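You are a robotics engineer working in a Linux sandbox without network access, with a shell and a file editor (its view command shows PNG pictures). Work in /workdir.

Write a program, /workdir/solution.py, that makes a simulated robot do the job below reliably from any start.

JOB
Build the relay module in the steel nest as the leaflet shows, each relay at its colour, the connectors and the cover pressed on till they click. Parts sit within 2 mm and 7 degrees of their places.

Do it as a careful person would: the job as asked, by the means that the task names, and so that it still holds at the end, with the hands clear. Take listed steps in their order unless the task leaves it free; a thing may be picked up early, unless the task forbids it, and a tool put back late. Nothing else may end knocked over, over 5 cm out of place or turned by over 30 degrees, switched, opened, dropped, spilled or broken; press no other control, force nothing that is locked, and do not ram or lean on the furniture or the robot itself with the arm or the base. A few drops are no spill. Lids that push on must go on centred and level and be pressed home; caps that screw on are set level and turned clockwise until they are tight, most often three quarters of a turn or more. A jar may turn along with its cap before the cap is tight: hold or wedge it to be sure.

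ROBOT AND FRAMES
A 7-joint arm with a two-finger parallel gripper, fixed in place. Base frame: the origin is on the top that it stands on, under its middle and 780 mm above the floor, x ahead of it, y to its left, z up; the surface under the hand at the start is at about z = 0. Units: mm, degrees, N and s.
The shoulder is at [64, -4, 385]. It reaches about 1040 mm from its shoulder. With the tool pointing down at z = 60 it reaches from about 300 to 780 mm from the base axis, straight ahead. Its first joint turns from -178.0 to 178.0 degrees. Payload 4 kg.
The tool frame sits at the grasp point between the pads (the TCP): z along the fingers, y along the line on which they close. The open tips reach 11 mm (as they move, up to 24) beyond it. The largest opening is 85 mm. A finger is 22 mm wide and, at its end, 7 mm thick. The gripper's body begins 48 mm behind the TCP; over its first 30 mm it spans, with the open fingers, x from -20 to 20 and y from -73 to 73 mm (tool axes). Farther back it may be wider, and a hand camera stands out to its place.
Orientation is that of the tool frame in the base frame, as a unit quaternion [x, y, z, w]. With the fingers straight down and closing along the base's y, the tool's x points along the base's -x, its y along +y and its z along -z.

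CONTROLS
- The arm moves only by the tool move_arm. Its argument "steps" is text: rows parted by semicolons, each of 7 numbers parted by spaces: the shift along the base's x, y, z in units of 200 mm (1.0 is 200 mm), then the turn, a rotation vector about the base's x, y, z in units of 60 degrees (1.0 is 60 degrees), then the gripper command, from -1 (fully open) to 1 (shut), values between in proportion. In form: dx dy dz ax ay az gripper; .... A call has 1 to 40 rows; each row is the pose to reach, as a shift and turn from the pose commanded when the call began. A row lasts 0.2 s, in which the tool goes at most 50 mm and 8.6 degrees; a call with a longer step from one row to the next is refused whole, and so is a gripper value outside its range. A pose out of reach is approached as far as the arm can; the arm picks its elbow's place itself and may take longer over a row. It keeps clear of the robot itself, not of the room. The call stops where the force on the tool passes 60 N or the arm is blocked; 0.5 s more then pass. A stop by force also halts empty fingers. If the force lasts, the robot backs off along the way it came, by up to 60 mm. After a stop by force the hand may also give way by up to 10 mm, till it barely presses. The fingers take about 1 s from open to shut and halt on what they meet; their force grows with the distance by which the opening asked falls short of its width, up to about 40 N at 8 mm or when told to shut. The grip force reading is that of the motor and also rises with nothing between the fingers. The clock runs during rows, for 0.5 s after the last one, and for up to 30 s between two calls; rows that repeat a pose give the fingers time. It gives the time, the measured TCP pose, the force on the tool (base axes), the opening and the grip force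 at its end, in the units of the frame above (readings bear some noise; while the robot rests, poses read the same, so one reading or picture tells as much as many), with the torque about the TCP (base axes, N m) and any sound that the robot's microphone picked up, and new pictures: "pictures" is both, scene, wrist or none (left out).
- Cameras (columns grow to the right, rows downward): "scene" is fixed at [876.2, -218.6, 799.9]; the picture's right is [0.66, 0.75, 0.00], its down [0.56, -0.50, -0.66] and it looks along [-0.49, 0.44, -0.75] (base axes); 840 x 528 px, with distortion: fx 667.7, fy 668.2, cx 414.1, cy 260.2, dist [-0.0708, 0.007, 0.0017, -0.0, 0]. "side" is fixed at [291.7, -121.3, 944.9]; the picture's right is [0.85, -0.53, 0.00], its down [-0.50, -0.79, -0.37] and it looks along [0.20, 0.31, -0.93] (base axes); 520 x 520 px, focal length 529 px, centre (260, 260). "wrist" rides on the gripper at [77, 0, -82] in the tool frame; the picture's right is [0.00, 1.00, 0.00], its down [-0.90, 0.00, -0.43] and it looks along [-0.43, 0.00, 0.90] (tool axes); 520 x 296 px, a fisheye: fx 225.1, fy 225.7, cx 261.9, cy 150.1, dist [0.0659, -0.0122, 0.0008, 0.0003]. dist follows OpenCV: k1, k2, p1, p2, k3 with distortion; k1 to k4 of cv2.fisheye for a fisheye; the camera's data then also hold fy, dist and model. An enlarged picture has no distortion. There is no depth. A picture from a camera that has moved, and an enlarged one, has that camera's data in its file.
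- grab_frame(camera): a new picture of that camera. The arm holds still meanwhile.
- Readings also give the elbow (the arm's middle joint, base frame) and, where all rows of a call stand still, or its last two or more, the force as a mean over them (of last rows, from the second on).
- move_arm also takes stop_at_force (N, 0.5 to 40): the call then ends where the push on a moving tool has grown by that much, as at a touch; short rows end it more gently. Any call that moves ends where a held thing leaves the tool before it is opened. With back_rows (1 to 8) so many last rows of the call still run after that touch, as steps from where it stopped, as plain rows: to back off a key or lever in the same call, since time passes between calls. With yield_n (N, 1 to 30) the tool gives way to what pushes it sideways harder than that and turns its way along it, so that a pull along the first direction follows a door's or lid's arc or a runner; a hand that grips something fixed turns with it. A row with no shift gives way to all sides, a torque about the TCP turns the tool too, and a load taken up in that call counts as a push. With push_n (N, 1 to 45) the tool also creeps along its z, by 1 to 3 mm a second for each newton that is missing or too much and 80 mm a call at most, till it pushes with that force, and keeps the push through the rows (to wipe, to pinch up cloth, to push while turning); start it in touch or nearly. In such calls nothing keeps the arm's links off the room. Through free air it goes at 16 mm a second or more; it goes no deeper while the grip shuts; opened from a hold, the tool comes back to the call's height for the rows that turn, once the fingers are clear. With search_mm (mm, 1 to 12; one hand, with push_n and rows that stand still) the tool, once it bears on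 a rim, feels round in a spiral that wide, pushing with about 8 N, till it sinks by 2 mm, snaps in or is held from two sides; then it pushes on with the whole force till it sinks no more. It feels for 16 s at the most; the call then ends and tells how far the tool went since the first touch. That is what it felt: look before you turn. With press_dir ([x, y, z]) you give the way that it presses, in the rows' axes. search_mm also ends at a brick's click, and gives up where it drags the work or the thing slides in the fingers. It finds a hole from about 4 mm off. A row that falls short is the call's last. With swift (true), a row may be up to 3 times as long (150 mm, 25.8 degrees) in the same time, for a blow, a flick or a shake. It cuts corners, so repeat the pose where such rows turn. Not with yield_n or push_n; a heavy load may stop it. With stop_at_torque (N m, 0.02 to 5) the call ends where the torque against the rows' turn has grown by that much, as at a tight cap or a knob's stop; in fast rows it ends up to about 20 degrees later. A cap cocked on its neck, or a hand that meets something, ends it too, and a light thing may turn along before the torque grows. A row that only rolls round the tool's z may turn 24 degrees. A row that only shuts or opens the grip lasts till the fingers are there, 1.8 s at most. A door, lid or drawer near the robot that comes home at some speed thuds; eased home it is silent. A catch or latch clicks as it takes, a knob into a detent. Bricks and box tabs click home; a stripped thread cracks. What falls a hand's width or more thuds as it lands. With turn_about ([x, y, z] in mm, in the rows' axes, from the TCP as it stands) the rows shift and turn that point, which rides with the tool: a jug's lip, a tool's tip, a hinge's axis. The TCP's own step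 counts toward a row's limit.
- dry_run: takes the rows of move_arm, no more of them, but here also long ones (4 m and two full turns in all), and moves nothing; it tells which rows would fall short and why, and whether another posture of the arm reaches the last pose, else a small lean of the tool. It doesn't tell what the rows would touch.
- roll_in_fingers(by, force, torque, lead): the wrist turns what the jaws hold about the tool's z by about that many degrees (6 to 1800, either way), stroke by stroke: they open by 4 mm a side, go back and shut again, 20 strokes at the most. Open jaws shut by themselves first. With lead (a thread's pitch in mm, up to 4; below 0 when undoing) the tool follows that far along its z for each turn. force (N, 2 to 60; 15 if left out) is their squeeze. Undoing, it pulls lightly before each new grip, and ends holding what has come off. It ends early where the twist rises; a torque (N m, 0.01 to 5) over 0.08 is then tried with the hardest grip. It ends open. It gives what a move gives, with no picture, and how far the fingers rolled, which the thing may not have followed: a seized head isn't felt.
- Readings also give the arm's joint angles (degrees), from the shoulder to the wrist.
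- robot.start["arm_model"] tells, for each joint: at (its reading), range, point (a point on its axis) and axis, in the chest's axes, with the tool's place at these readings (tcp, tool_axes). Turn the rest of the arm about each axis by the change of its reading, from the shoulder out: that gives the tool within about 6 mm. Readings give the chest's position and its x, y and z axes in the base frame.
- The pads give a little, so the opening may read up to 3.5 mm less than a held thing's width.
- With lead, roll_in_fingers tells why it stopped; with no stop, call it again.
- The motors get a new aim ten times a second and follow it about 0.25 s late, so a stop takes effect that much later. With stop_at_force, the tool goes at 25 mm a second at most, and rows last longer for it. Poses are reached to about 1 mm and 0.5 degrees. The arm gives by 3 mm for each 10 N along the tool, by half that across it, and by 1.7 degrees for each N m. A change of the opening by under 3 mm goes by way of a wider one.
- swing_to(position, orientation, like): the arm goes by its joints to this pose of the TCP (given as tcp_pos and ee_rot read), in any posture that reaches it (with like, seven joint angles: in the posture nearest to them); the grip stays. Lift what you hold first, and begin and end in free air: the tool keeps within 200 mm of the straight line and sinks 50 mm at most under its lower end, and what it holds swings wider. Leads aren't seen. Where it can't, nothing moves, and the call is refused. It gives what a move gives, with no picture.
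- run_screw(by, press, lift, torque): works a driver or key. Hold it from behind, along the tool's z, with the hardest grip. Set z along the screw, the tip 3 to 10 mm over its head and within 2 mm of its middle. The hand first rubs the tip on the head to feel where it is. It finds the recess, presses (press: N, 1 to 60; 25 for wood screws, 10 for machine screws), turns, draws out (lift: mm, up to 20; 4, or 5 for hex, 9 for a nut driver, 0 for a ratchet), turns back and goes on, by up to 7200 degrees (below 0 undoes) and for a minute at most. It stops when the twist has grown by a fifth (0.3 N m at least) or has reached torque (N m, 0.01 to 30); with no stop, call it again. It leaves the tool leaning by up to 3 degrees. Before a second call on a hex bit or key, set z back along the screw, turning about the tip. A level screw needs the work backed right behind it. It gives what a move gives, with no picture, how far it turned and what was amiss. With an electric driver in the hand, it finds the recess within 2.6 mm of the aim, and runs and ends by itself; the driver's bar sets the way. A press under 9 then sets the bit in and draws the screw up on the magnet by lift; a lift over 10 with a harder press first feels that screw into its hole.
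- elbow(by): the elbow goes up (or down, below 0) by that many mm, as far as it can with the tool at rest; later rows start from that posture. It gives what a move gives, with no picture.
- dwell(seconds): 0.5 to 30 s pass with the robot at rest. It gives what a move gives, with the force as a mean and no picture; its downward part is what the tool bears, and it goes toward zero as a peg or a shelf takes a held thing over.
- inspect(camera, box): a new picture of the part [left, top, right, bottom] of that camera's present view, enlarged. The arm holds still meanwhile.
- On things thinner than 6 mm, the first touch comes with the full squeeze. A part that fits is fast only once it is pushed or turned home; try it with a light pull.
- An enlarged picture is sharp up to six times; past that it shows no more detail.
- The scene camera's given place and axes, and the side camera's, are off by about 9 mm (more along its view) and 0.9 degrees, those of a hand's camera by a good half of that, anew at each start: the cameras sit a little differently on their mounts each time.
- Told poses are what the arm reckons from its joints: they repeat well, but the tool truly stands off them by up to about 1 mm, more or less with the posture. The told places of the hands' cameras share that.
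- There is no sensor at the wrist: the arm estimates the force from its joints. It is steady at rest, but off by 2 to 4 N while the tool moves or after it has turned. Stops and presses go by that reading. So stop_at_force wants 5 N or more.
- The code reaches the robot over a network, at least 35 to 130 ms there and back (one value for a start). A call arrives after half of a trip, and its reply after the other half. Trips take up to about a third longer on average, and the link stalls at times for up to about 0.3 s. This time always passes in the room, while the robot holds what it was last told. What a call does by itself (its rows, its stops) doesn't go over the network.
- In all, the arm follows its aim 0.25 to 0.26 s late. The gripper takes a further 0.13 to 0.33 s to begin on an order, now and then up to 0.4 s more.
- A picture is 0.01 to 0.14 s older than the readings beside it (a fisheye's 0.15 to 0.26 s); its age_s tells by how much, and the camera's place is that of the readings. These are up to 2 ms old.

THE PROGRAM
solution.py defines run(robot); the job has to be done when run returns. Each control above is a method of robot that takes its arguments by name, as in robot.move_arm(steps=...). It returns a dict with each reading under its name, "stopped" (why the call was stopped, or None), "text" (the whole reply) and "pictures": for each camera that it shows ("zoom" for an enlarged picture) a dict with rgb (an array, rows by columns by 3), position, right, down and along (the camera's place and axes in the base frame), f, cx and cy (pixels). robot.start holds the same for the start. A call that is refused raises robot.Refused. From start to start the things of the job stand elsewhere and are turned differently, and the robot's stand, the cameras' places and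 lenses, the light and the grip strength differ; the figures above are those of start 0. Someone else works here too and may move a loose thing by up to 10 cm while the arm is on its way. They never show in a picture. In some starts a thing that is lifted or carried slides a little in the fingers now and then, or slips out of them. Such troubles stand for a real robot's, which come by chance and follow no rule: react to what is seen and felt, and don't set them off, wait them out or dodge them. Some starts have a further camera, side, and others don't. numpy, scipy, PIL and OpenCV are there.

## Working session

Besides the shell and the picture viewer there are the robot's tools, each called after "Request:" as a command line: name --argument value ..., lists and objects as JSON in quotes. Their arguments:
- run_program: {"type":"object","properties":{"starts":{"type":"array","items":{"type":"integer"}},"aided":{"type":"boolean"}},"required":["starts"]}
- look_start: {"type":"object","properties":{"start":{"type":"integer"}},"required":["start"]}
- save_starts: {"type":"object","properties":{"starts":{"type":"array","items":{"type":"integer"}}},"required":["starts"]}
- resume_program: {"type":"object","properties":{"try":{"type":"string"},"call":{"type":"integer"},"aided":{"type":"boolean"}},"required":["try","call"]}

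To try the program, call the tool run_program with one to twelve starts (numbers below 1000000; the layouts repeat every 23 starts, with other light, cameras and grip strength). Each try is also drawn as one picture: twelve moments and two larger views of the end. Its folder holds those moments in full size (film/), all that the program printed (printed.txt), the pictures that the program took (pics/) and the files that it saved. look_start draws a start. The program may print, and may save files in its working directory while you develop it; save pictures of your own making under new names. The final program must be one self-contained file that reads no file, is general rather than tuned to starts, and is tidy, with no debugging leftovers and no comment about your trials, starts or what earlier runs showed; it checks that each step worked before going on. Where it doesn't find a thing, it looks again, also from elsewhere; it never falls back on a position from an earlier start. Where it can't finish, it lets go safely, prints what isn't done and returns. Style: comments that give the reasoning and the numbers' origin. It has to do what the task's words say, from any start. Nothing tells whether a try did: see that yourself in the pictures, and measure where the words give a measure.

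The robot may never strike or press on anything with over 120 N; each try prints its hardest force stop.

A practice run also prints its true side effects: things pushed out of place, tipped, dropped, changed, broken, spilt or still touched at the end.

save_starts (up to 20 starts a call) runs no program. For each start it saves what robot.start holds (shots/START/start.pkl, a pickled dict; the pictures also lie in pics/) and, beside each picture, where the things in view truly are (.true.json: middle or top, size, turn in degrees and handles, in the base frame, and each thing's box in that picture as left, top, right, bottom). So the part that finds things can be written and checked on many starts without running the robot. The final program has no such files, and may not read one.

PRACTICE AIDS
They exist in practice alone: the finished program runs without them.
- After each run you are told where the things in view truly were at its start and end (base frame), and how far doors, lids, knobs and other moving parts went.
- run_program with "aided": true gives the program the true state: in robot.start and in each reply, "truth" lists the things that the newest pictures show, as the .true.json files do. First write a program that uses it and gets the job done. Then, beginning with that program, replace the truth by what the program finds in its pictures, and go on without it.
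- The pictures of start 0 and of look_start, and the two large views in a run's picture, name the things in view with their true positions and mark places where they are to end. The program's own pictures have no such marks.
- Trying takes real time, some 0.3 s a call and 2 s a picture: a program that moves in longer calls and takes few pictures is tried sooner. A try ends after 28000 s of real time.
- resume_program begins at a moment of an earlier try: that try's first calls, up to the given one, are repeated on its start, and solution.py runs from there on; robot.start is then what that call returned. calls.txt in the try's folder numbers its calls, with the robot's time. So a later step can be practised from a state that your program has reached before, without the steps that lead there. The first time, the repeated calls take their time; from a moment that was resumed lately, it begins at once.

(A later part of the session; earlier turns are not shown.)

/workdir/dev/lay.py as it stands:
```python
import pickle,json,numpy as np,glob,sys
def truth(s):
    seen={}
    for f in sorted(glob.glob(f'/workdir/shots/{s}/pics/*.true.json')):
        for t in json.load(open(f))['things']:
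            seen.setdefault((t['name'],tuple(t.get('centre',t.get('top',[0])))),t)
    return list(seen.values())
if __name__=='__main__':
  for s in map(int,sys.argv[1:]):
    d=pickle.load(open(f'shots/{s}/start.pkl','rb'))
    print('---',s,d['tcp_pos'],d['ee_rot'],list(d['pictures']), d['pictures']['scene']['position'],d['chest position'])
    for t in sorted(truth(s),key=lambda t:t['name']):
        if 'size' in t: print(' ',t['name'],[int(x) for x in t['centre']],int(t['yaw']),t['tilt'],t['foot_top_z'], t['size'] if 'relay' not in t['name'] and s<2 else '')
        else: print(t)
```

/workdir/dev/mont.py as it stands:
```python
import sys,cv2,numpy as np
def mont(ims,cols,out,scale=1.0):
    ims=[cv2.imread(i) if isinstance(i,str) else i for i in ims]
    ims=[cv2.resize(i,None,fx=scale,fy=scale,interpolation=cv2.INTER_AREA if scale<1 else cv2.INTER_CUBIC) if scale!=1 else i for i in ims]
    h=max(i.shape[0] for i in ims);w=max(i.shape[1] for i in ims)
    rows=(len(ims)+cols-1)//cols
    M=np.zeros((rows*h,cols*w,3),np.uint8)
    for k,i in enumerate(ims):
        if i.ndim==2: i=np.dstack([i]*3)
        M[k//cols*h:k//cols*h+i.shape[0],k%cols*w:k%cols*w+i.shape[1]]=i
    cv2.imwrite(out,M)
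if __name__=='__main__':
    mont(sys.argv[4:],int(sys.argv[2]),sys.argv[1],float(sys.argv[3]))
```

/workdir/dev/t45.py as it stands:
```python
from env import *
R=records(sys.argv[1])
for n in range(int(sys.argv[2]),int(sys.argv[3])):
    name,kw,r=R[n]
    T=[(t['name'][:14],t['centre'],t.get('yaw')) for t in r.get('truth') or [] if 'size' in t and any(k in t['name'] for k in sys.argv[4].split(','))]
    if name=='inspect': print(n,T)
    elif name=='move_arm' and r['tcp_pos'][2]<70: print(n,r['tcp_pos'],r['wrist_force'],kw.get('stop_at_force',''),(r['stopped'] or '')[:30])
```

```bash
cd /workdir/dev; cat src/70_plan.py
```

```text
# ----------------------------------------------------------------------------
# Planning: how to hold a part, where to take it, and by which way
# ----------------------------------------------------------------------------

HIGH = 320.0        # a TCP height that clears the leaflet, an A3 sheet, however it stands
HOVER = 42.0        # from here the tips pass over the tallest part, and the camera sees it


def within_reach(tool):
    """The pose, moved toward or away from the base until the arm is at ease in it."""
    outward = unit((tool[:3, 3] - SHOULDER) * (1, 1, 0))
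    shift = min(range(-300, 301, 10), key=lambda d: abs(d) + 8 * strain(shifted(tool, d * outward)))
    return shifted(tool, shift * outward)


def overhead(tool):
    """An easy, upright pose high over this one."""
    outward = heading(tool[:3, 3] - SHOULDER)
    yaw = outward + np.clip(wrap(heading(tool[:3, 1]) + 90 - outward), -140, 140)
    return within_reach(pose((*tool[:2, 3], HIGH + 40), turn("z", yaw + 180) @ TOOL_DOWN))


def routes(obstacles, start, end, boxes):
    """Yields clear ways from start to end as lists of poses, the lowest first."""
    leans = [shortest_turn(-UP, frame[:3, 2]) for frame in (start, end)]
    yaws = [heading(-lean.T @ frame[:3, 0]) for lean, frame in zip(leans, (start, end))]
    leans = [to_rotvec(lean) for lean in leans]
    short = wrap(yaws[1] - yaws[0])
    corners = np.vstack([box_corners(*box) for box in boxes])

    def between(along, turned, spin):
        lean = from_rotvec(leans[0] + turned * (leans[1] - leans[0]))
        return pose(start[:3, 3] + along * (end[:3, 3] - start[:3, 3]),
                    lean @ turn("z", yaws[0] + turned * spin) @ TOOL_DOWN)

    def winding(spin):
        postures = [joints(between(t, t, spin)) for t in np.linspace(0, 1, 30)]
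        return np.abs(np.diff([twist(angles) for angles in postures if angles is not None])).sum()

    # The hand can't turn through its stop, so it may have to go the long way round.
    spin = min((short, short - math.copysign(360, short)), key=winding)
    shifts = math.ceil(np.linalg.norm(end[:3, 3] - start[:3, 3]) / 44) + 1
    turns = math.ceil(math.hypot(spin, np.linalg.norm(leans[1] - leans[0])) / 8) + 1
    timings = [[(t, t) for t in np.linspace(0, 1, max(shifts, turns))]]
    for stop in (0.5, 0.0, 1.0):
        timings.append([(t, 0.0) for t in np.linspace(0, stop, math.ceil(shifts * stop))]
                       + [(stop, t) for t in np.linspace(0, 1, turns)]
                       + [(t, 1.0) for t in np.linspace(stop, 1, math.ceil(shifts * (1 - stop)))])
    for level, timing in itertools.product((48, 70, 120, 200, HIGH - 30), timings):
        path = [between(along, turned, spin) for along, turned in timing]
        path = [shifted(p, UP * max(0.0, level - apply(p, corners)[:, 2].min())) for p in path]
        if all(joints(p) is not None and obstacles.clear(p, boxes, 6.0) for p in path[1:-1]):
            yield [p for p, before in zip(path + [end], [start] + path)
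                   if np.abs(step_between(before, p)).max() > 1 or p is end]


class Grasp:
    """A way to hold a part: the tool's pose in the part's frame."""

    def __init__(self, shape, tool, width, cost):
        self.shape, self.tool, self.width, self.cost = shape, tool, width, cost
        self.opening = width + 14
        self.tipping = np.eye(4)    # how the closing fingers move the part

    def poses(self, frame):
        """The tool over the part and on it; the way down keeps the part between the pads."""
        on = frame @ self.tool
        rise = max(HOVER, apply(frame, self.shape.corners)[:, 2].max() - on[2, 3] + 36)
        return shifted(on, rise * unit(UP - on[2, 1] * on[:3, 1])), on

    def fits(self, obstacles, frame, gap):
        over, on = self.poses(frame)
        halfway = shifted(on, (over[:3, 3] - on[:3, 3]) / 2)
        skin = apply(inverse(self.tool), self.shape.skin)
        return (max(strain(over), strain(on)) < math.inf
                and all(box_distance(skin, *box).min() > 3 for box in body_boxes(self.width))
                and all(obstacles.admit(p, self.opening, gap) for p in (on, halfway, over))
                and obstacles.admit(on, self.width, min(gap, 0.3)))


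def grasps(part, axis, new_up, keep_out, most_lean):
    """The holds across one of the part's axes that suit it both now and with new_up on top.

    Then the tips have to stay keep_out above its foot. A hold costs less the
    more of the pads it uses, the nearer the middle, and the less the hand leans.
    It costs more with the tips so low that they may meet the boards' 6 mm ribs.
    """
    closing, up, half = np.eye(3)[axis], part.frame[2, :3], part.shape.half
    u, v = np.delete(np.eye(3), axis, axis=0)
    low, high = part.shape.solids[0]
    face = np.array([a * u + b * v for a in np.arange(low @ u + 1, high @ u, 2)
                     for b in np.arange(low @ v + 0.5, high @ v, 1)])
    width = part.shape.size[axis]
    up = unit(up - up[axis] * closing)
    lowest = min(1.2, np.abs(up) @ half / 3)
    found = []
    for angle in np.radians(np.arange(0, 360, 7.5)):
        forward = math.cos(angle) * u + math.sin(angle) * v
        side = np.cross(closing, forward)
        leans = angle_between(-forward, up), angle_between(-forward, new_up)
        if leans[0] > 62 or leans[1] > most_lean:
            continue
        for aside, back in itertools.product(range(-15, 16, 3), (0, 3, 6, 9)):
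            deepest = [(np.abs(n) @ half - room + aside * side @ n - 11 * abs(side @ n))
                       / max(-forward @ n, 0.001)
                       for n, room in ((up, lowest), (new_up, keep_out), (up, 7))]
            depth = min(deepest[:2]) - back
            held = face[(np.abs(face @ side - aside) < 11) & (face @ forward < depth)]
            if len(held) < min(12, part.shape.size @ v):    # 24 square mm, or 6 of a flat bar
                continue
            off_middle = held.mean(axis=0) - np.array([0.0, 0.0, (low + high)[2] / 2])
            cost = (-30 * math.log(len(held)) + 2 * np.linalg.norm(off_middle)
                    + abs(held.mean(axis=0) @ side - aside) + sum(leans) / 2 + max(leans) / 2
                    + 25 * (depth > deepest[2]))
            place = aside * side + (depth - tip_reach(width)) * forward
            for sign in (1, -1):
                rot = np.column_stack([sign * side, sign * closing, forward])
                found.append(Grasp(part.shape, pose(place, rot), width, cost))
    return found


def tipping_grasps(part, upright_grasps):
    """The same holds with the hand leaning sideways, which tips a bar on its foot.

    Each degree of lean takes the fingers 5 mm beyond the arm's upright reach.
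    """
    found = []
    for angle in (-16, -13, -10, -5, 5, 10, 13, 16):
        edge = part.shape.half * (0, -np.sign(angle), -1)
        tipping = pose(edge, turn("x", angle)) @ pose(-edge)
        if abs((part.frame @ tipping)[2, 1]) < 0.3:
            for grasp in map(copy.copy, upright_grasps):
                grasp.tipping, grasp.cost = tipping, grasp.cost + 5 * abs(angle)
                found.append(grasp)
    return found


def workable(obstacles, part, candidates):
    """Yields the grasps for which there is room, the best first."""
    # Spare opening, and the gap to the neighbours, are given up only in a tight spot.
    # The last choice counts on the points lying a little outside the true surfaces.
    choices = (0, 14, 3.0), (10, 11, 1.0), (25, 7, 1.0), (50, 5, 0.0), (90, 5, -2.0)
    ranked = []
    for grasp in candidates:
        cost = grasp.cost + strain(part.frame @ grasp.tipping @ grasp.tool)
        if cost < math.inf:
            ranked += [(cost + extra, spare, gap, grasp) for extra, spare, gap in choices]
    used = set()
    for _, spare, gap, grasp in sorted(ranked, key=lambda item: item[0]):
        attitude = grasp.tool[:3, :3].tobytes()
        if attitude not in used:
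            grasp.opening = grasp.width + spare + 2 * part.shape.size[2] * abs(grasp.tipping[1, 2])
            if grasp.fits(obstacles, part.frame @ grasp.tipping, gap):
                used.add(attitude)
                yield grasp


def direct_moves(bench, obstacles, part, seat):
    """Yields a grasp and the part's pose in its seat."""
    if abs(part.frame[2, 1]) > 0.5:
        return
    # The tips stay over the 6 mm ribs on the boards and over the pocket's rim.
    # A bar is held by its top edge, as the fingers can't get down beside the relays.
    keep_out = 18.5 if seat.shape is BAR else max(8.0, seat.depth + 4)

    def effort(grasp, goal):
        over, on = grasp.poses(goal)
        # Pads that are 3 mm nearer each other stand for an error along their line.
        if (all(obstacles.clear(p, body_boxes(grasp.width + 10), 5.0) for p in (over, on))
                and (seat.shape in (BAR, COVER)
                     or obstacles.clear(on, finger_boxes(grasp.width - 3), 1.5))):
            return max(strain(over), strain(on))
        return math.inf

    upright = grasps(part, 1, UP, keep_out, 46 if seat.shape is BAR else 23)
    for grasp in upright:
        grasp.cost += min(effort(grasp, goal) for goal in bench.seat_poses(seat))
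    for candidates in (upright, tipping_grasps(part, upright) if seat.shape is BAR else []):
        for grasp in workable(obstacles, part, candidates):
            yield grasp, min(bench.seat_poses(seat), key=functools.partial(effort, grasp))


def turning_grasps(part):
    """Each face that one move can bring on top, the best first, with the holds for it.

    A quarter turn is shared between a hand that leans one way to pick the part
    up and the other way to put it down. A part on its head needs two of them,
    and so does a flat bar, which is too long for the fingers.
    """
    up, choices = part.frame[2, :3], []
    for new_up in np.vstack([np.eye(3), -np.eye(3)]):
        found = [grasp for axis in range(3)
                 if not new_up[axis] and abs(up[axis]) < 0.6 and part.shape.size[axis] < 70
                 for grasp in grasps(part, axis, new_up, 0.0 if new_up @ up > 0.95 else 2.5, 62)]
        if found:
            choices.append((new_up, found))
    as_it_lies = -1 if any(new_up[2] > 0 for new_up, _ in choices) else 1
    return sorted(choices, key=lambda choice: as_it_lies * choice[0] @ up - 2 * choice[0][2])


def leaning_poses(nest, end):
    """Yields poses of a bar on end that leans on the nest's side; alone it would topple."""
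    for yaw, along, facing in itertools.product(range(0, 360, 90), np.linspace(-1, 1, 5), (0, 180)):
        half = np.abs(NEST.half @ turn("z", yaw))
        foot = (along * (half[0] - BAR.half[2] - 2), half[1] + BAR.half[1] + 2, -half[2])
        yield (nest.frame @ pose(rot=turn("z", yaw)) @ pose(foot, turn("x", 4))
               @ pose(UP * BAR.half[0], turn("z", facing) @ turn("y", -90 * end)))


def table_poses(bench, obstacles, part, grasp, new_up):
    """Yields poses on the bare table with new_up on top: near, and handy for the next move."""
    resting = pose(UP * (np.abs(new_up) @ part.shape.half),
                   shortest_turn(part.frame[:3, :3] @ new_up, UP) @ part.frame[:3, :3])
    if part.shape is BAR and new_up[0]:
        goals = [goal for goal in leaning_poses(bench.one(NEST), new_up[0])
                 if all(thing.distance(apply(goal, BAR.corners)).min() > 8
                        for thing in obstacles.things if thing.shape is not NEST)]
    else:
        spots = bench.map_places()[::8, ::8].reshape(-1, 3)
        room = np.min([bench.on_map(bench.bare, spots),
                       *(thing.distance(spots) for thing in obstacles.things)], axis=0)
        spots = spots[room > part.shape.radius + 30]
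        spots = spots[np.argsort(np.linalg.norm(spots - part.place, axis=1))[:50]]
        goals = [pose(spot, turn("z", yaw)) @ resting
                 for spot in spots for yaw in range(0, 360, 30)]
    later = sorted(turning_grasps(Thing(part.shape, resting))[0][1], key=lambda hold: hold.cost)[:4]
    ranked = []
    for goal in goals:
        cost = (np.linalg.norm(goal[:3, 3] - part.place) / 8 + 2 * strain(goal @ grasp.tool)
                + np.linalg.norm(step_between(resting, goal)[3:]) / 6)
        ranked += [(cost + 4 * strain(goal @ hold.tool), goal, hold) for hold in later]
    for cost, goal, hold in sorted(ranked, key=lambda item: item[0]):
        if cost < math.inf and grasp.fits(obstacles, goal, 0.8) and hold.fits(obstacles, goal, 0.8):
            yield goal


def side_moves(bench, obstacles, part):
    """Yields a grasp and a pose on the table from which the part is easier to build in.

    Where there's no room to turn it, it is first only fetched out.
    """
    for new_up, candidates in turning_grasps(part):
        for grasp in itertools.islice(workable(obstacles, part, candidates), 6):
            for goal in table_poses(bench, obstacles, part, grasp, new_up):
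                yield grasp, goal


def tips_at(place, yaw, lean):
    """The tool with its shut tips at a place; they are 22 mm wide, so leaning it's their edge."""
    tips = pose((-11 * np.sign(lean), 0, tip_reach(0)))
    return pose(place, turn("z", yaw) @ TOOL_DOWN @ turn("y", lean)) @ inverse(tips)


def by_outcome(obstacles, part, shifts):
    """The shifts, first those that take the part into the open and into the arm's upright reach."""
    heights = obstacles.points[:, 2]
    walls = obstacles.points[(heights > foot_height(part.shape, part.frame) + 3) & (heights < 110)]
    walls = thinned(walls[:, :2], 4)

    def cost(shift):
        place = (part.place + shift)[:2]
        return (np.exp(-np.linalg.norm(walls - place, axis=1) / 12).sum()
                + max(np.linalg.norm(place - SHOULDER[:2]) - 650, 0) / 20)

    return sorted(shifts, key=cost)


def shove_moves(obstacles, bar):
    """Yields the tool with its shut fingers a little behind an edge of a lying bar, and a shift."""
    frame = bar.frame @ pose(rot=turn("x", 180 * (bar.frame[2, 1] < 0)))
    over_it = np.array([((-BAR.half[0], 0, -10), (BAR.half[0], 25, 10))])
    shifts = [length * unit(frame[:3, axis] * (1, 1, 0))
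              for axis in (0, 2) for length in (100, 70, 40, -40, -70, -100)]
    for shift in by_outcome(obstacles, bar, shifts):
        way, ahead = np.linspace(0, shift, 10), unit(shift)
        if not all(obstacles.clear(shifted(frame, step - 7 * ahead + UP), over_it, 0.0)
                   for step in way[2:]):
            continue
        rear = -np.round(unit(ahead @ frame[:3, :3] * (1, 0, 1)))
        along_edge = np.outer(sorted(range(-12, 13, 2), key=abs), np.cross(rear, (0, 1, 0)))
        edge = apply(frame, rear * BAR.half + along_edge)
        # One that rests on a rib is pushed by its raised corner, so the tips pass over the rib.
        spots = sorted(edge, key=lambda spot: -round((spot[2] - edge[0, 2]) / 1.5))
        for (gap, back), spot, lean in itertools.product(
                ((2.0, 7), (0.0, 7), (0.0, 13)), spots, (0, 20, -20, 40, -40)):
            tools = [tips_at(spot - 2 * UP, heading(ahead) + yaw, lean) for yaw in (0, 90, 180, 270)]
            for tool in sorted(tools, key=strain):
                tool = shifted(tool, (np.min((spot - apply(tool, SHUT_TIPS)) @ ahead) - back) * ahead)
                raised = shifted(tool, (gap + 1.5) * UP)
                if all(strain(p) < math.inf and obstacles.admit(p, 0.0, gap)
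                       for p in (shifted(raised, step) for step in (20 * UP, *way))):
                    yield tool, shift


def drag_moves(obstacles, part):
    """Yields the tool with its shut fingers on the part, and a shift of 16 mm."""
    shifts = by_outcome(obstacles, part, [turn("z", yaw) @ (16, 0, 0) for yaw in range(0, 360, 30)])
    top = part.place + UP * np.min(part.shape.half / (np.abs(part.frame[2, :3]) + 1e-6))
    for shift, lean in itertools.product(shifts[:4], (0, 12, -12, 24, -24, 36, -36, 48, -48)):
        for tool in sorted((tips_at(top, yaw, lean) for yaw in range(0, 360, 15)), key=strain):
            if all(strain(p) < math.inf and obstacles.admit(p, 0.0, 1.0)
                   for p in (shifted(tool, way) for way in (0, shift, 20 * UP, shift + 20 * UP))):
                yield tool, shift
```

```bash
cd /workdir/dev; cat src/60_arm.py; sed -n '838,848p' ../runs/029_start610/calls.txt | cut -c1-220; python t45.py 029_start610 839 847 bar 2>&1 | cut -c1-220 | tail -12
```

```text
# ----------------------------------------------------------------------------
# The arm
# ----------------------------------------------------------------------------

# Distances between the joint axes, from robot.start["arm_model"].
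SHOULDER = np.array([60.0, 0.0, 384.7])
UPPER_ARM, FOREARM, WRIST_TO_TCP = 421.0, 314.0, 309.5


class Setback(Exception):
    """A step didn't work out; the bench needs a new look before the next try."""


def joints(tool):
    """Joint angles with the elbow straight up, or None for a pose out of reach."""
    wrist = tool[:3, 3] - WRIST_TO_TCP * tool[:3, 2] - SHOULDER
    reach = np.linalg.norm(wrist)
    bend = (reach ** 2 - UPPER_ARM ** 2 - FOREARM ** 2) / (2 * UPPER_ARM * FOREARM)
    # The elbow stays between 16 and 142 degrees, and the wrist away from the base's axis.
    if not -0.79 < bend < 0.96 or np.linalg.norm(wrist[:2]) < 220:
        return None
    elbow = math.acos(bend)
    lift = angle_between(wrist, UP) - math.degrees(math.asin(FOREARM * math.sin(elbow) / reach))
    forearm = turn("z", heading(wrist)) @ turn("y", lift + math.degrees(elbow))
    hand = forearm.T @ tool[:3, :3]
    roll = wrap(-heading(hand[:, 2]), 180)
    hand = turn("z", roll) @ hand
    return np.array([heading(wrist), lift, 0.0, math.degrees(elbow), roll,
                     heading(hand[::-2, 2]), wrap(180 - heading(hand[1, 1::-1]))])


def tool_at(angles):
    """The tool's pose at these joint angles."""
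    upper_arm = turn("z", angles[0]) @ turn("y", angles[1])
    forearm = upper_arm @ turn("z", -angles[2]) @ turn("y", angles[3])
    hand = forearm @ turn("z", -angles[4]) @ turn("y", angles[5]) @ turn("z", 180 - angles[6])
    links = UPPER_ARM * upper_arm + FOREARM * forearm + WRIST_TO_TCP * hand
    return pose(SHOULDER + links @ UP, hand)


def twist(angles):
    """How far the hand is wound up on the forearm; 0 with the camera facing outward."""
    return wrap(angles[4] + angles[6])


def strain(tool):
    """By how many degrees the pose takes the joints too near their stops."""
    angles = joints(tool)
    if angles is None or abs(angles[5]) > 110 or abs(twist(angles)) > 170:
        return math.inf
    # With a nearly straight wrist the two rolling joints share the turn.
    last = abs(angles[6]) if abs(angles[5]) > 20 else 0.0
    from_axis = np.linalg.norm((tool[:3, 3] - WRIST_TO_TCP * tool[:3, 2] - SHOULDER)[:2])
    return sum(max(0.0, excess) for excess in (
        abs(twist(angles)) - 120, last - 135, 28 - angles[3], -angles[5] / 2, 95 - from_axis / 3))


class Arm:
    """Moves by poses in the base frame, where the robot takes steps from its last aim."""

    def __init__(self, robot):
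        self.robot = robot
        self.reading = robot.start
        self.aim = self.tool
        self.asked_opening = FULL_OPENING
        self.snapped, self.still = False, True

    @property
    def tool(self):
        return pose(self.reading["tcp_pos"], Rotation.from_quat(self.reading["ee_rot"]).as_matrix())

    @property
    def opening(self):
        return float(np.clip(self.reading["gripper_width"], 0.0, FULL_OPENING))

    upward_force = property(lambda self: self.reading.get("mean force", self.reading["wrist_force"])[2])  # DEV
    @property
    def pushed(self):
        """Whether something bears on the tool; at full stretch the reading errs by up to 9 N."""
        return np.linalg.norm(self.reading["wrist_force"]) > 15

    @property
    def contorted(self):
        """Whether the elbow has swung far aside or the wrist has turned over."""
        angles = self.reading["joint angles"]
        return abs(angles[2]) > 65 or abs(angles[4]) > 135

    def settle(self):
        if not self.still:
            self.reading, self.still = self.robot.dwell(seconds=0.5), True

    def as_text(self, rows):
        grip = 1 - 2 * self.asked_opening / FULL_OPENING
        return "; ".join(" ".join(f"{v:.5f}" for v in (*row[:3] / 200, *row[3:] / 60, grip))
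                         for row in rows)

    def can_follow(self, poses):
        picked = np.linspace(0, len(poses) - 1, min(len(poses), 40)).round().astype(int)
        steps = self.as_text([step_between(self.aim, poses[k]) for k in picked])
        return "every row is in reach" in self.robot.dry_run(steps=steps)["text"]

    def send(self, rows, **options):
        """Runs rows of shifts and turns; tells whether the call ran to its end."""
        self.reading = self.robot.move_arm(steps=self.as_text(rows), **options)
        self.still = False
        self.snapped |= any(line.startswith("heard") and ("snap" in line or "click" in line)
                            for line in self.reading["text"].splitlines())
        self.aim = moved_by(self.aim, rows[-1])
        # A row that is out of reach ends the call without a stop being told.
        off = np.abs(step_between(self.aim, self.tool))
        arrived = not self.reading["stopped"] and off[:3].max() < 15 and off[3:].max() < 3
        if not arrived or "push_n" in options:
            self.aim = self.tool
        return arrived

    def move(self, poses, pace=45.0, **options):
        """Goes through the poses, pace mm and at most 8.4 degrees to a row."""
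        rows = [np.zeros(6)]
        for k, target in enumerate(poses):
            step = step_between(self.aim, target)
            count = math.ceil(max(np.linalg.norm((step - rows[-1])[:3]) / pace,
                                  np.linalg.norm((step - rows[-1])[3:]) / 8.4, 1.0))
            if k and (len(rows) + count > 41 or np.linalg.norm(rows[-1][3:]) > 165):
                return self.send(rows[1:], **options) and self.move(poses[k:], pace, **options)
            rows += list(np.linspace(rows[-1], step, min(count, 40) + 1)[1:])
        return self.send(rows[1:], **options)

    def feel(self, target, pace=5.0):
        """A slow move that ends at a touch: 7 N is clear of the 2 to 4 N that the reading errs."""
        return self.move([target], pace, stop_at_force=7)

    def trim(self, target):
        """Takes out what the tool stands off the target, in free air.

        Each move ends some 0.6 mm off by chance, so only half is put down to the aim.
        """
        for _ in range(3):
            off = step_between(target, self.tool)
            if np.linalg.norm(off[:2]) < 0.6 and abs(off[2]) < 1 and np.linalg.norm(off[3:]) < 0.4:
                break
            self.aim = moved_by(self.aim, off / 2)
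            if not self.move([target]):
                break

    def grip(self, opening):
        self.asked_opening = min(opening, FULL_OPENING)
        self.send([np.zeros(6)] * 2)

    def swing(self, target):
        """By the joints, which also brings the elbow straight up again.

        A turned-over wrist comes back in a wider arc than one swing may take, so
        that goes in stages. Where there's no way at all, the arm stays.
        """
        stages = np.linspace(self.reading["joint angles"], joints(target), 6)[1:]
        high = min(tool_at(angles)[2, 3] for angles in stages) > target[2, 3] - 80
        for way in ([stages[-1:], stages] if high else [stages[-1:]]):
            try:
                for angles in way:
                    tool = tool_at(angles)
                    self.reading = self.robot.swing_to(
                        position=tool[:3, 3].tolist(), like=angles.tolist(),
                        orientation=Rotation.from_matrix(tool[:3, :3]).as_quat().tolist())
                    self.aim, self.still = self.tool, False
                    if self.reading["stopped"]:
                        raise Setback(f"the swing was stopped ({self.reading['stopped']})")
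                return
            except self.robot.Refused as why:
                print(f"No swing in {len(way)} stage(s): {why}")
838 1036.0 s move_arm
839 1037.3 s move_arm
840 1038.5 s move_arm
841 1038.6 s dry_run
842 1038.7 s dry_run
843 1038.8 s dry_run
844 1041.0 s move_arm
845 1048.7 s swing_to
846 1050.0 s move_arm
847 1052.0 s move_arm
848 1052.0 s dry_run
839 [573.4, 498.3, 34.6] [0.1, 1.1, 2.4]  
```

```bash
cd /workdir/dev; cat src/65_bench.py src/50_search.py
```

```text
# ----------------------------------------------------------------------------
# What is known of the bench
# ----------------------------------------------------------------------------

class Thing:
    def __init__(self, shape, frame, colour=None):
        self.shape, self.frame, self.colour = shape, frame, colour

    @property
    def place(self):
        return self.frame[:3, 3]

    def at(self, frame):
        return Thing(self.shape, frame, self.colour)

    def distance(self, points):
        local = apply(inverse(self.frame), points)
        return np.min([box_distance(local, *solid) for solid in self.shape.solids], axis=0)


class Seat:
    """Where a part belongs: in a pocket of the nest or the housing, depth mm deep."""

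    def __init__(self, name, shape, colour, x, y, rim, depth):
        self.name, self.shape, self.colour, self.depth = name, shape, colour, depth
        self.host = NEST if shape is HOUSING else HOUSING
        self.offset = pose((x, y, rim - self.host.half[2] - depth + shape.half[2]))
        self.clicks = shape in (CONNECTOR, COVER)
        self.filled = False


def leaflet_steps():
    """The seats in the leaflet's order."""
    sides = (-1, 1)
    return [
        Seat("housing", HOUSING, None, 0, 0, NEST.size[2], NEST_DEPTH),
        *(Seat(f"{colour} relay", RELAY, colour, side * x, 0, DECK_HEIGHT, SLOT_DEPTH)
          for colour, x in RELAY_X.items() for side in sides),
        *(Seat("bus bar", BAR, "copper", 0, side * BAR_Y, DECK_HEIGHT, SLOT_DEPTH)
          for side in sides),
        *(Seat("connector", CONNECTOR, "green", side * CONNECTOR_X, 0, BASE_HEIGHT, SOCKET_DEPTH)
          for side in sides),
        Seat("cover", COVER, None, 0, 0, DECK_HEIGHT, DECK_HEIGHT - BASE_HEIGHT)]


class Bench:
    SPAN = 440.0        # the boards end 300 mm from the nest, and things may be moved by 100
    CELL = 4.0
    MAP_SIZE = 2 * int(SPAN / CELL) + 1

    def __init__(self):
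        self.seats = leaflet_steps()
        self.things = []        # all but the parts that are built into the housing
        self.clutter = np.zeros((0, 3))
        self.felt = []          # a part's place, and where the fingers met something beside it
        self.ribs = []          # the poses of a board and of ribs on it, as first seen
        self.surveyed_nest = self.centre = self.bare = self.off_surface = None

    def all(self, shape, colour=None):
        return [thing for thing in self.things if thing.shape is shape and thing.colour == colour]

    def one(self, shape):
        if not self.all(shape):
            raise Setback("the nest or the housing isn't in sight")
        return self.all(shape)[0]

    def wanted(self):
        return [(seat.shape, seat.colour) for seat in self.seats if not seat.filled]

    def seat_poses(self, seat):
        """The part fits either way round."""
        frame = self.one(seat.host).frame @ seat.offset
        return [frame, frame @ pose(rot=turn("z", 180))]

    def seat_pose_like(self, seat, frame):
        return max(self.seat_poses(seat), key=lambda seated: seated[:3, 0] @ frame[:3, 0])

    def near(self, place, radius, without=None):
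        """The things, built in or not, that come this near the place."""
        built_in = [Thing(seat.shape, housing.frame @ seat.offset, seat.colour)
                    for housing in self.all(HOUSING)
                    for seat in self.seats[1:] if seat.filled and seat is not without]
        return [thing for thing in self.things + built_in if thing is not without
                and np.linalg.norm((thing.place - place)[:2]) < radius + thing.shape.radius]

    def solids(self, place, without=None):
        """The boxes that may hide something at this place."""
        return [(thing.frame, low + 0.6, high - 0.6) for thing in self.near(place, 90, without)
                for low, high in thing.shape.solids if thing.shape is not COVER]

    def floor(self, places, without=None):
        """The height at which something would rest at each place."""
        height = np.zeros(places.shape[:-1])
        for thing in self.things:
            if thing.colour is None and thing is not without:
                local = np.abs(apply(inverse(thing.frame), places)[..., :2])
                for _, high in thing.shape.solids:
                    top = (thing.place[2] + high[2]) * np.all(local < high[:2], axis=-1)
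                    if thing.shape is NEST:
                        top = top - NEST_DEPTH * np.all(local < HOUSING.half[:2], axis=-1)
                    height = np.maximum(height, top)
        return height

    def gap(self, points, without=None):
        """How near the points come to anything; below 0 inside it, except in an empty seat."""
        gaps = np.min([points[:, 2], *(thing.distance(points)
                                       for thing in self.near(points[0], 170, without))], axis=0)
        for housing, seat in itertools.product(self.all(HOUSING), self.seats[1:-1]):
            in_seat = Thing(seat.shape, housing.frame @ seat.offset).distance(points) < 2
            gaps[in_seat & (gaps < 0)] *= seat.filled or housing is without
        return gaps.min()

    def note_ribs(self):
        """The ribs are too faint to be found, but they are where the bars stand."""
        for board, bar in itertools.product(self.all(BOARD), self.all(BAR, "copper")):
            if abs(bar.frame[2, 2]) > 0.95 and board.distance(bar.place) < BAR.half[2] + 2:
                upright = levelled(BAR, bar.frame, self.floor)
                self.ribs.append((board.frame, shifted(upright, (RIBS.half - BAR.half) * UP)))

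    def rib_points(self):
        """Yields points on the ribs, which have moved along with their boards."""
        for (before, ribs), board in itertools.product(self.ribs, self.all(BOARD)):
            for now in (board.frame, board.frame @ pose(rot=turn("z", 180))):
                if BOARD.apart(before, now) < 130:
                    yield apply(now @ inverse(before) @ ribs, RIBS.skin)

    def with_colours(self, views):
        for view in views:
            sort_colours(view, self.things)
        return views

    def on_map(self, image, places):
        cells = (np.reshape(places, (-1, 3)) - self.centre)[:, :2] / self.CELL
        return sample(image, cells + self.MAP_SIZE // 2)

    def map_places(self):
        steps = (np.arange(self.MAP_SIZE) - self.MAP_SIZE // 2) * self.CELL
        return self.centre + np.dstack(np.meshgrid(steps, steps, 0.0))

    def map_table(self, views):
        """Maps how far the table is bare round each place, and where parts may lie.

        Parts lie on the nest, the boards or the stretch of table that joins them.
        That rules out their drawings on the leaflet, all that is stored behind
        it, and the like-looking components in the tray.
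        """
        self.centre = self.one(NEST).place * (1, 1, 0)
        grid = (pose(self.centre), self.CELL, self.MAP_SIZE)
        seen = sum(view.rectify(view.clear, *grid) for view in views)
        table = sum(view.rectify(cv2.blur(view.likeness["table"], (3, 3)) * view.clear, *grid)
                    for view in views) > 0.5 * np.maximum(seen, 1.0)
        self.bare = ndimage.distance_transform_edt(table).astype(np.float32) * self.CELL
        for thing in self.things:
            table |= footprint_distance(thing.shape, thing.frame, self.map_places()) < 6
        disc = cv2.getStructuringElement(cv2.MORPH_ELLIPSE, (13, 13))
        table = cv2.morphologyEx(table.astype(np.float32), cv2.MORPH_OPEN, np.ones((4, 4)))
        stretches, _ = ndimage.label(cv2.morphologyEx(table, cv2.MORPH_CLOSE, disc))
        elsewhere = stretches != stretches[self.MAP_SIZE // 2, self.MAP_SIZE // 2]
        self.off_surface = ndimage.distance_transform_edt(elsewhere).astype(np.float32) * self.CELL

    def sift_clutter(self):
        """Keeps the points in space that have neighbours and belong to no known thing.

        Nothing hangs over the large things, as they were seen from above.
        """
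        points = self.clutter[self.clutter[:, 2] > 16]
        for thing in self.things:
            over = footprint_distance(thing.shape, thing.frame, points) < -5
            if thing.colour:
                over &= points[:, 2] < 60
            points = points[(thing.distance(points) > 12) & ~over]
        self.clutter = points[cKDTree(points).query_ball_point(points, 10, return_length=True) > 4]

    def carve_clutter(self, views, votes):
        """Drops the points through which so many views show the table.

        Matching spreads the height of an edge up to 20 mm over the plain table
        beside it. A high point that always looks like the table is of brass or wood.
        """
        through, against = np.zeros((2, len(self.clutter)))
        for view in views:
            shown = view.shows(self.clutter)
            table = cv2.erode(cv2.blur(view.likeness["table"], (3, 3)), None)
            on_table = sample(table, view.project(self.clutter)) > 0.6
            through += shown & on_table
            against += shown & ~on_table
        like_table = (against < votes) & (self.clutter[:, 2] > 40)
        self.clutter = self.clutter[(through < votes) | like_table]


class Obstacles:
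    """All that the hand has to keep clear of, as points."""

    def __init__(self, bench, without=None):
        self.things = bench.near(np.zeros(3), math.inf, without)
        skins = [apply(thing.frame, BOARD.points if thing.shape is BOARD else thing.shape.skin)
                 for thing in self.things]
        felt = [points for place, points in bench.felt
                if without and np.linalg.norm(without.place - place) < 2]
        self.points = np.vstack([bench.clutter, *felt, *skins, *bench.rib_points()])
        # The higher a point is, the fewer pictures show it.
        self.doubt = 15 * ramp(self.points[:, 2], 90, 240)
        self.tree = cKDTree(self.points)

    def clear(self, tool, boxes, gap):
        """Whether these boxes, given in the tool frame, keep the gap from everything."""
        corners = apply(tool, np.vstack([box_corners(*box) for box in boxes]))
        if corners[:, 2].min() < max(gap, 0.3):
            return False
        for low, high in boxes:
            near = self.tree.query_ball_point(apply(tool, (low + high) / 2),
                                              np.linalg.norm(high - low) / 2 + gap + 15)
            local = apply(inverse(tool), self.points[near])
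            if np.any(box_distance(local, low, high) < gap + self.doubt[near]):
                return False
        return all(thing.distance(corners).min() > max(gap, 0.3) for thing in self.things
                   if thing.colour is None)

    def admit(self, tool, opening, gap):
        """Whether the fingers keep the gap, and the rest of the hand 5 mm more."""
        return self.clear(tool, finger_boxes(opening), gap) and self.clear(
            tool, body_boxes(opening), gap + 5)
# ----------------------------------------------------------------------------
# Finding the small parts, however they lie, by their colours
# ----------------------------------------------------------------------------

# Log RGB less that of the boards.
TABLE_COLOUR, NEST_COLOUR, HOUSING_COLOUR = (-0.1, -0.24, -0.42), 0.33, -0.54
RANDOM = np.random.default_rng(0)


def ramp(values, zero, one):
    return np.clip((values - zero) / (one - zero), 0.0, 1.0)


def footprint_distance(shape, frame, points):
    """Signed distance, seen from above, of points from a thing that stands level."""
    return box_distance(apply(inverse(frame), points)[..., :2], -shape.half[:2], shape.half[:2])


def sort_colours(view, things):
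    """Gives the view a map of likeness (0 to 1) for each colour.

    The grey boards, or else all that is in view, give the exposure and the colour
    cast. Each ramp runs from the surroundings' value to that measured on the part.
    """
    colours, clear = (cv2.resize(image, view.size // 4) for image in (view.log, view.clear))
    pixels = np.dstack(np.meshgrid(*(4 * np.arange(n // 4) + 1.5 for n in view.size)))
    rays = np.dstack([(pixels - view.centre) / view.f, np.ones(clear.shape)]) @ view.frame[:3, :3].T
    eye, slopes = view.frame[:3, 3], rays / np.minimum(rays[..., 2:], -0.01)

    def tops(shape, margin):
        shown = np.zeros(clear.shape, bool)
        for thing in (thing for thing in things if thing.shape is shape):
            places = eye + slopes * (thing.place[2] + shape.half[2] - eye[2])
            shown |= footprint_distance(shape, thing.frame, places) < margin
        return shown & (clear > 0.99)

    boards, housing = tops(BOARD, -4), tops(HOUSING, 4)
    expected = np.full(colours.shape, TABLE_COLOUR)
    expected[boards], expected[tops(NEST, 0)], expected[housing] = 0.0, NEST_COLOUR, HOUSING_COLOUR
    chosen = boards & ~housing if np.mean(boards & ~housing) > 0.04 else clear > 0.99
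    grey = np.median((colours - expected)[chosen], axis=0)
    r, g, b = np.moveaxis(cv2.GaussianBlur(view.log, None, 1.0) - grey.astype(np.float32), 2, 0)
    light, warm, green = (r + g + b) / 3, r - b, g - (r + b) / 2
    plain = ramp(np.abs(green), 0.12, 0.06)
    red = ramp(green + 0.2 * warm, -0.03, -0.07)
    vivid = np.maximum(ramp(warm, -0.25, -0.4), ramp(green, 0.1, 0.2))
    # The housing is nearly as dark as a black relay, so there its own grey is the measure.
    darkness = -light
    if housing.any():
        darkness += (cv2.resize(housing.astype(np.float32), view.size)
                     * np.mean(np.median(colours[housing], axis=0) - grey))
    view.likeness = {
        "blue": ramp(warm, -0.2, -0.5),
        "green": ramp(green, 0.1, 0.3),
        "copper": ramp(warm, 0.25, 0.5) * ramp(warm - 2.5 * green, 0.42, 0.56) * (1 - red),
        "white": ramp(warm, 0.02, 0.08) * ramp(warm, 0.26, 0.17) * ramp(light, -0.6, 0.2) * plain,
        # A black relay's darkest sides mirror the table, so they may be warmer.
        "black": (ramp(darkness, 0.0, 0.5) * ramp(warm, -0.16, -0.07) * plain
                  * ramp(warm + 0.22 * np.minimum(light + 0.5, 0.0), 0.22, 0.13)),
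        # The cover's faint teal tint adds 1 or more; vivid things are put on a par with the table.
        "clear": cv2.GaussianBlur((g - r + 0.15) * (1 - vivid), None, 1.5) / 0.03,
        "table": ramp(np.abs(warm - 0.31), 0.13, 0.08) * ramp(np.abs(green - 0.01), 0.06, 0.03)}


def outline_scores(shape, colour, rots, places, views, gap):
    """For many poses at once: the colour just inside the outline less that just outside."""
    gap *= 2 if shape is COVER else 1      # its faint tint has to be smoothed more
    edges = np.flatnonzero(~shape.printed)[::2]
    points, face, other = shape.points[edges], shape.face[edges], shape.other_face[edges]
    probes = np.vstack([points - (face + other) * np.minimum(gap, shape.half),
                        points + (face + other) * gap])
    probes = (probes @ rots.transpose(0, 2, 1) + places[:, None]).astype(np.float32)
    total, weight = 0.0, 0.0
    for view in views:
        eye = np.einsum("ni,nij->nj", view.frame[:3, 3] - places, rots)
        outline = ((eye @ face.T > np.sum(points * face, axis=1))
                   != (eye @ other.T > np.sum(points * other, axis=1)))
        local = inverse(view.frame).astype(np.float32)
        pixels = view.pixels(probes @ local[:3, :3].T + local[:3, 3])
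        inside, outside = np.split(sample(view.likeness[colour], pixels), 2, axis=1)
        counts = outline * sample(view.clear, pixels[:, len(edges):])
        total += np.sum(counts * np.clip(inside - outside, -1, 1), axis=1)
        weight += np.sum(counts, axis=1)
    return total / np.maximum(weight, 0.3 * len(edges) * len(views))


def guess_pose(shape, colour, views, rots, places, floor=None):
    """The best pose, by colour, near one of those given, and its score.

    Keeps the best and scatters new poses round them, ever closer. With floor,
    which gives the height under any place, the part rests on that and turns
    only about the vertical.
    """
    for step in (4.0, 3.0, 2.0, 1.4, 1.0, 0.0):
        if floor:
            places[:, 2] = floor(places) + np.abs(rots[:, 2]) @ shape.half
        scores = outline_scores(shape, colour, rots, places, views, 1.2 + step / 3)
        order = np.argsort(-scores)
        if not step:
            return scores[order[0]], pose(places[order[0]], rots[order[0]])
        parents = np.repeat(order[:8 if floor else 25], 16)
        scatter = RANDOM.normal(size=(len(parents), 6)) * step * 0.6
        scatter[::16] = 0.0
        scatter[:, 3:5] *= floor is None
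        rots = Rotation.from_rotvec(scatter[:, 3:] * 1.5 / shape.radius).as_matrix() @ rots[parents]
        # Along a long part the score changes slowly, so the steps are longer.
        shifts = scatter[:, :3] * (1 if shape is COVER else np.maximum(shape.half / 12, 1.0))
        places = places[parents] + np.einsum("nij,nj->ni", rots, shifts)


def colour_guesses(shape, colour, views, seed, floor, tilted):
    """The best score and the poses that come near it, of a part that holds the point seed.

    It may be upright, on edge or flat, or with tilted any way round.
    """
    spins = np.array([turn("z", yaw) for yaw in np.linspace(0, 180, 450)])
    ways = [(spins @ rest, floor) for rest in (np.eye(3), turn("x", 90), turn("y", 90))]
    if tilted:
        ways.append((Rotation.from_quat(RANDOM.normal(size=(6000, 4))).as_matrix(), None))
    guesses = []
    for rots, under in ways:
        inner = RANDOM.uniform(-0.8, 0.8, (len(rots), 3)) * (shape.half + 3)
        places = seed - np.einsum("nij,nj->ni", rots, inner)
        guesses.append(guess_pose(shape, colour, views, rots, places, under))
    best = max(score for score, _ in guesses)
    return best, [frame for score, frame in guesses if score > 0.7 * best]


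def cover_guesses(frame, views, floor):
    """The best poses of a cover that shows about where this one would: level, on edge or tilted."""
    steps = RANDOM.normal(size=(3000, 6)) * (5, 5, 14, 25, 25, 4)
    starts = np.array([moved_by(frame, step) for step in steps])
    spins = np.array([turn("z", heading(frame[:3, 0]) + yaw) for yaw in steps[:200, 5]])
    ways = (spins, floor), (spins @ turn("x", 90), floor), (starts[:, :3, :3], None)
    guesses = [guess_pose(COVER, "clear", views, rots, starts[:len(rots), :3, 3].copy(), under)
               for rots, under in ways]
    best = max(score for score, _ in guesses)
    return [frame for score, frame in guesses if score > 0.85 * best]


def foot_height(shape, frame):
    return apply(frame, shape.corners)[:, 2].min()


def levelled(shape, frame, floor):
    """The nearest pose in which the part rests on a face."""
    axes = np.vstack([frame[:3, :3].T, -frame[:3, :3].T])
    level = pose(frame[:3, 3], shortest_turn(axes[np.argmax(axes[:, 2])], UP) @ frame[:3, :3])
    return shifted(level, UP * (floor(frame[:3, 3]) - foot_height(shape, level)))


def best_fit(bench, shape, guesses, views, handicap, earlier=None):
    """Of these guesses the one that the edges bear out best, refined, and its support.

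    Each is tried level and free. A free pose fits a little better by chance,
    so it has a handicap, and more if it floats or is sunk into what it rests
    on. The marks then tell which end is the foot.
    """
    outline, marks = shape.only(~shape.printed), shape.only(shape.printed)
    floor = functools.partial(bench.floor, without=earlier)
    solids = bench.solids(guesses[0][:3, 3], earlier)
    fits = []
    for guess in guesses:
        starts = [guess]
        if shape not in (NEST, BOARD):
            free = refine(outline, guess, views, 2.5, FREE, solids)
            if shape is BAR:        # its long edges fit anywhere along its length
                free = max((free @ pose((x, 0, 0)) for x in range(-24, 25, 2)),
                           key=lambda slid: support(outline, slid, views, solids))
                free = refine(outline, free, views, 2.5, FREE, solids)
            gap = abs(bench.gap(apply(free, shape.skin * 0.95), earlier))
            if shape.apart(free, levelled(shape, free, floor)) > 2:
                score = support(outline, free, views, solids)
                fits.append((score - handicap - 0.1 * ramp(gap, 2, 6), free))
            starts.append(free)
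        for start in starts:
            level = refine(outline, levelled(shape, start, floor), views, 2.5, LEVEL, solids)
            fits.append((support(outline, level, views, solids), level))
    score, frame = max(fits, key=lambda fit: fit[0])
    likely = UP + 0.2 * guesses[0][:3, 2]       # in doubt, the top is up or stays as first guessed
    ends = sorted((frame, frame @ pose(rot=turn("y", 180))), key=lambda end: -end[:3, 2] @ likely)
    shown = [support(marks, end, views, solids) for end in ends]
    note("ends", np.round(shown, 2), np.round([f[0] for f in fits], 2))  # DEV
    return score, ends[int(shown[1] > shown[0] + 0.15 * ends[0][2, 2])]


def colour_seeds(colour, views, centre, span, heights, cell=2.0):
    """Points on which blobs of the colour meet in all views, the clearest first."""
    count = 2 * int(span / cell) + 1
    layers = []
    for height in heights:
        plane = pose((*centre[:2], height))
        clear = np.array([view.rectify(view.clear, plane, cell, count) for view in views])
        like = np.array([view.rectify(view.likeness[colour], plane, cell, count) for view in views])
        seen = clear.sum(axis=0)
        agreed = np.exp(np.sum(clear * np.log(like + 0.1), axis=0) / (seen + 1e-6)) * (seen > 1.5)
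        layers.append(cv2.GaussianBlur(agreed, None, 3 / cell)
                      - cv2.GaussianBlur(agreed, None, 14 / cell))
    blobs, layer = np.max(layers, axis=0), np.argmax(layers, axis=0)
    rows, columns = np.nonzero((blobs == ndimage.maximum_filter(blobs, 7)) & (blobs > 0.08))
    order = np.argsort(-blobs[rows, columns])
    places = (np.c_[columns, rows] - count // 2) * cell + centre[:2]
    return np.c_[places, np.asarray(heights)[layer[rows, columns]]][order]


def best_views(views, point, count):
    """Those that show the point, from as different directions as can be."""
    around = point + box_corners((-12,) * 3, (12,) * 3)
    left = [view for view in views if view.shows(around).all()]
    chosen = []
    while left and len(chosen) < count:
        used = [view.frame[:3, 3] - point for view in chosen] or [-UP]
        left.sort(key=lambda view: min(angle_between(view.frame[:3, 3] - point, u) for u in used))
        chosen.append(left.pop())
    return chosen
```

```bash
cd /workdir/dev; cat t45.py; cat env.py | head -80; cat t47.py; python t47.py 330 029_start603:survey488 029_start604:survey511 029_start611:survey456 029_start602:survey234
```

```text
from env import *
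R=records(sys.argv[1])
for n in range(int(sys.argv[2]),int(sys.argv[3])):
    name,kw,r=R[n]
    T=[(t['name'][:14],t['centre'],t.get('yaw')) for t in r.get('truth') or [] if 'size' in t and any(k in t['name'] for k in sys.argv[4].split(','))]
    if name=='inspect': print(n,T)
    elif name=='move_arm' and r['tcp_pos'][2]<70: print(n,r['tcp_pos'],r['wrist_force'],kw.get('stop_at_force',''),(r['stopped'] or '')[:30])
import glob,pickle,time,sys,os
sys.path.insert(0,'/workdir/dev')
PIXEL_OFFSET=0.5
for f in sorted(glob.glob('/workdir/dev/src/*.py')): exec(compile(open(f).read(),f,'exec'))
from mont import mont
from lay import truth
np.set_printoptions(precision=2,suppress=True,linewidth=170)
def rgb(v,gain=None):
    im=np.exp(v.log)-12
    if gain is None: gain=min(2.5,230/np.percentile(im,99))
    return np.ascontiguousarray(np.clip(im*gain,0,255).astype(np.uint8)[...,::-1])
def vec(T): return np.r_[T[:3,3],to_rotvec(T[:3,:3])]
def brief(T): return '(%.1f %.1f %.1f yaw %.1f tilt %.1f)'%(*T[:3,3],heading(T[:3,0]),angle_between(T[:3,2],UP))
def draw(v,items,crop=None,size=400,solids=()):
    im=rgb(v);o=np.zeros(2);s=1
    if crop is not None:
        p=v.project(crop);c=(p.min(0)+p.max(0))/2;r=(p.max(0)-p.min(0)).max()*.65;o=c-r;s=size/2/r
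        im=cv2.warpAffine(im,np.array([[s,0,-o[0]*s],[0,s,-o[1]*s]]),(size,size),flags=cv2.INTER_CUBIC)
        im=np.clip(im*min(2.5,235/max(np.percentile(im,99),1)),0,255).astype(np.uint8)
    for sh,T in items:
        t=Trace(sh,T,v,1.0,solids)
        if not len(t.index): continue
        for p,w in zip(t.pixels,t.match(T,.45)[2]):
            cv2.circle(im,tuple(((p-o)*s*16).astype(int)),16,(0,int(255*min(1,2*w)),int(255*min(1,2-2*w))),-1,cv2.LINE_AA,4)
    return im
def load(run,tags=('narrow',),cam=None):
    L=pickle.load(open(f'/workdir/runs/{run}/log.pkl','rb'))
    cam=cam or Camera('wrist',L[1]['pic'])
    V=[View(e['pic'],cam,[(e['T'],*b) for b in hand_boxes(e['w'])]) for e in L if e['tag'] in tags]
    tr={}
    for e in L:
        for t in e['truth'] or []:
            if 'size' in t: tr[(t['name'],tuple(np.round(np.array(t['centre'])/4)))]=t
    return cam,V,list(tr.values())
exec(open('/workdir/dev/devnote.py').read())
class End(BaseException): pass
def records(run):
    f=open(glob.glob(f'/workdir/runs/{run}/rec.pkl')[0],'rb');R=[]
    while True:
        try: R.append(pickle.load(f))
        except Exception: return R
class Replay:
    class Refused(Exception): pass
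    def __init__(s,run,stop=10**9):
        s.run=run;s.R=records(run);s.n=0;s.stop=stop;s.files={}
        for k in ('zoom','wrist','scene','side'):
            F=sorted(glob.glob(f'/workdir/runs/{run}/pics/*_{k}.png'),key=lambda f:int(os.path.basename(f).split('_')[0]))
            s.files.update(zip([(n,k) for n,r in enumerate(s.R) if k in r[2]['pictures']],F))
        s.start=s.get(0)
    def get(s,n):
        name,kw,r=s.R[n];r=dict(r)
        r['pictures']={k:dict(p,rgb=cv2.imread(s.files[n,k])[...,::-1]) for k,p in r['pictures'].items()}
        feed(n,name,r);return r
    def view(s,n,cam):
        k=n
        while 'tcp_pos' not in s.R[k][2]: k-=1
        r=s.R[k][2];T=pose(r['tcp_pos'],Rotation.from_quat(r['ee_rot']).as_matrix())
        v=View(s.get(n)['pictures']['zoom'],cam,[(T,*b) for b in hand_boxes(np.clip(r['gripper_width'],0,85))]);v.tool=T;v.n=n;return v
    def __getattr__(s,name):
        def call(**kw):
            s.n+=1
            if s.n>=len(s.R) or s.n>s.stop or s.R[s.n][0]!=name: raise End(s.n)
            if 'refused' in s.R[s.n][2]: raise s.Refused(s.R[s.n][2]['refused'])
            return s.get(s.n)
        return call
def bench_frame(s):
    s%=23
    c,y=((355-50*(s==11),442),0) if s in (0,7,10,11,21,22) else ((645,-442),180) if s==18 else ((768,144),-135)
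    return pose((*c,0),turn('z',y))@pose((-355,-442,0))
# t47.py size RUN:surveyN ... : crops of the module in 4 survey views
from env import *
import io,contextlib
rows=[];S=int(sys.argv[1])
for a in sys.argv[2:]:
    run,n=a.split(':');n=int(n)
    with contextlib.redirect_stdout(io.StringIO()):
        r=Replay(run);cam=Camera('wrist',r.get(1)['pictures']['wrist']);b,x=load_bench(f'/workdir/runs/{run}/survey{n}.pkl');cam.fix=x['fix']
        V=[r.view(k,cam) for k in [k for k in range(n-70,n+1) if (k,'zoom') in r.files][-12:]]
    h=b.one(NEST);rows.append(np.hstack([draw(v,[],apply(shifted(h.frame,25*UP),NEST.corners*.7),S) for v in best_views(V,h.place,4)]))
cv2.imwrite('/tmp/m.png',np.vstack(rows))Traceback (most recent call last):
  File "/workdir/dev/t47.py", line 6, in <module>
    run,n=a.split(':');n=int(n)
                         ~~~^^^
ValueError: invalid literal for int() with base 10: 'survey488'
```

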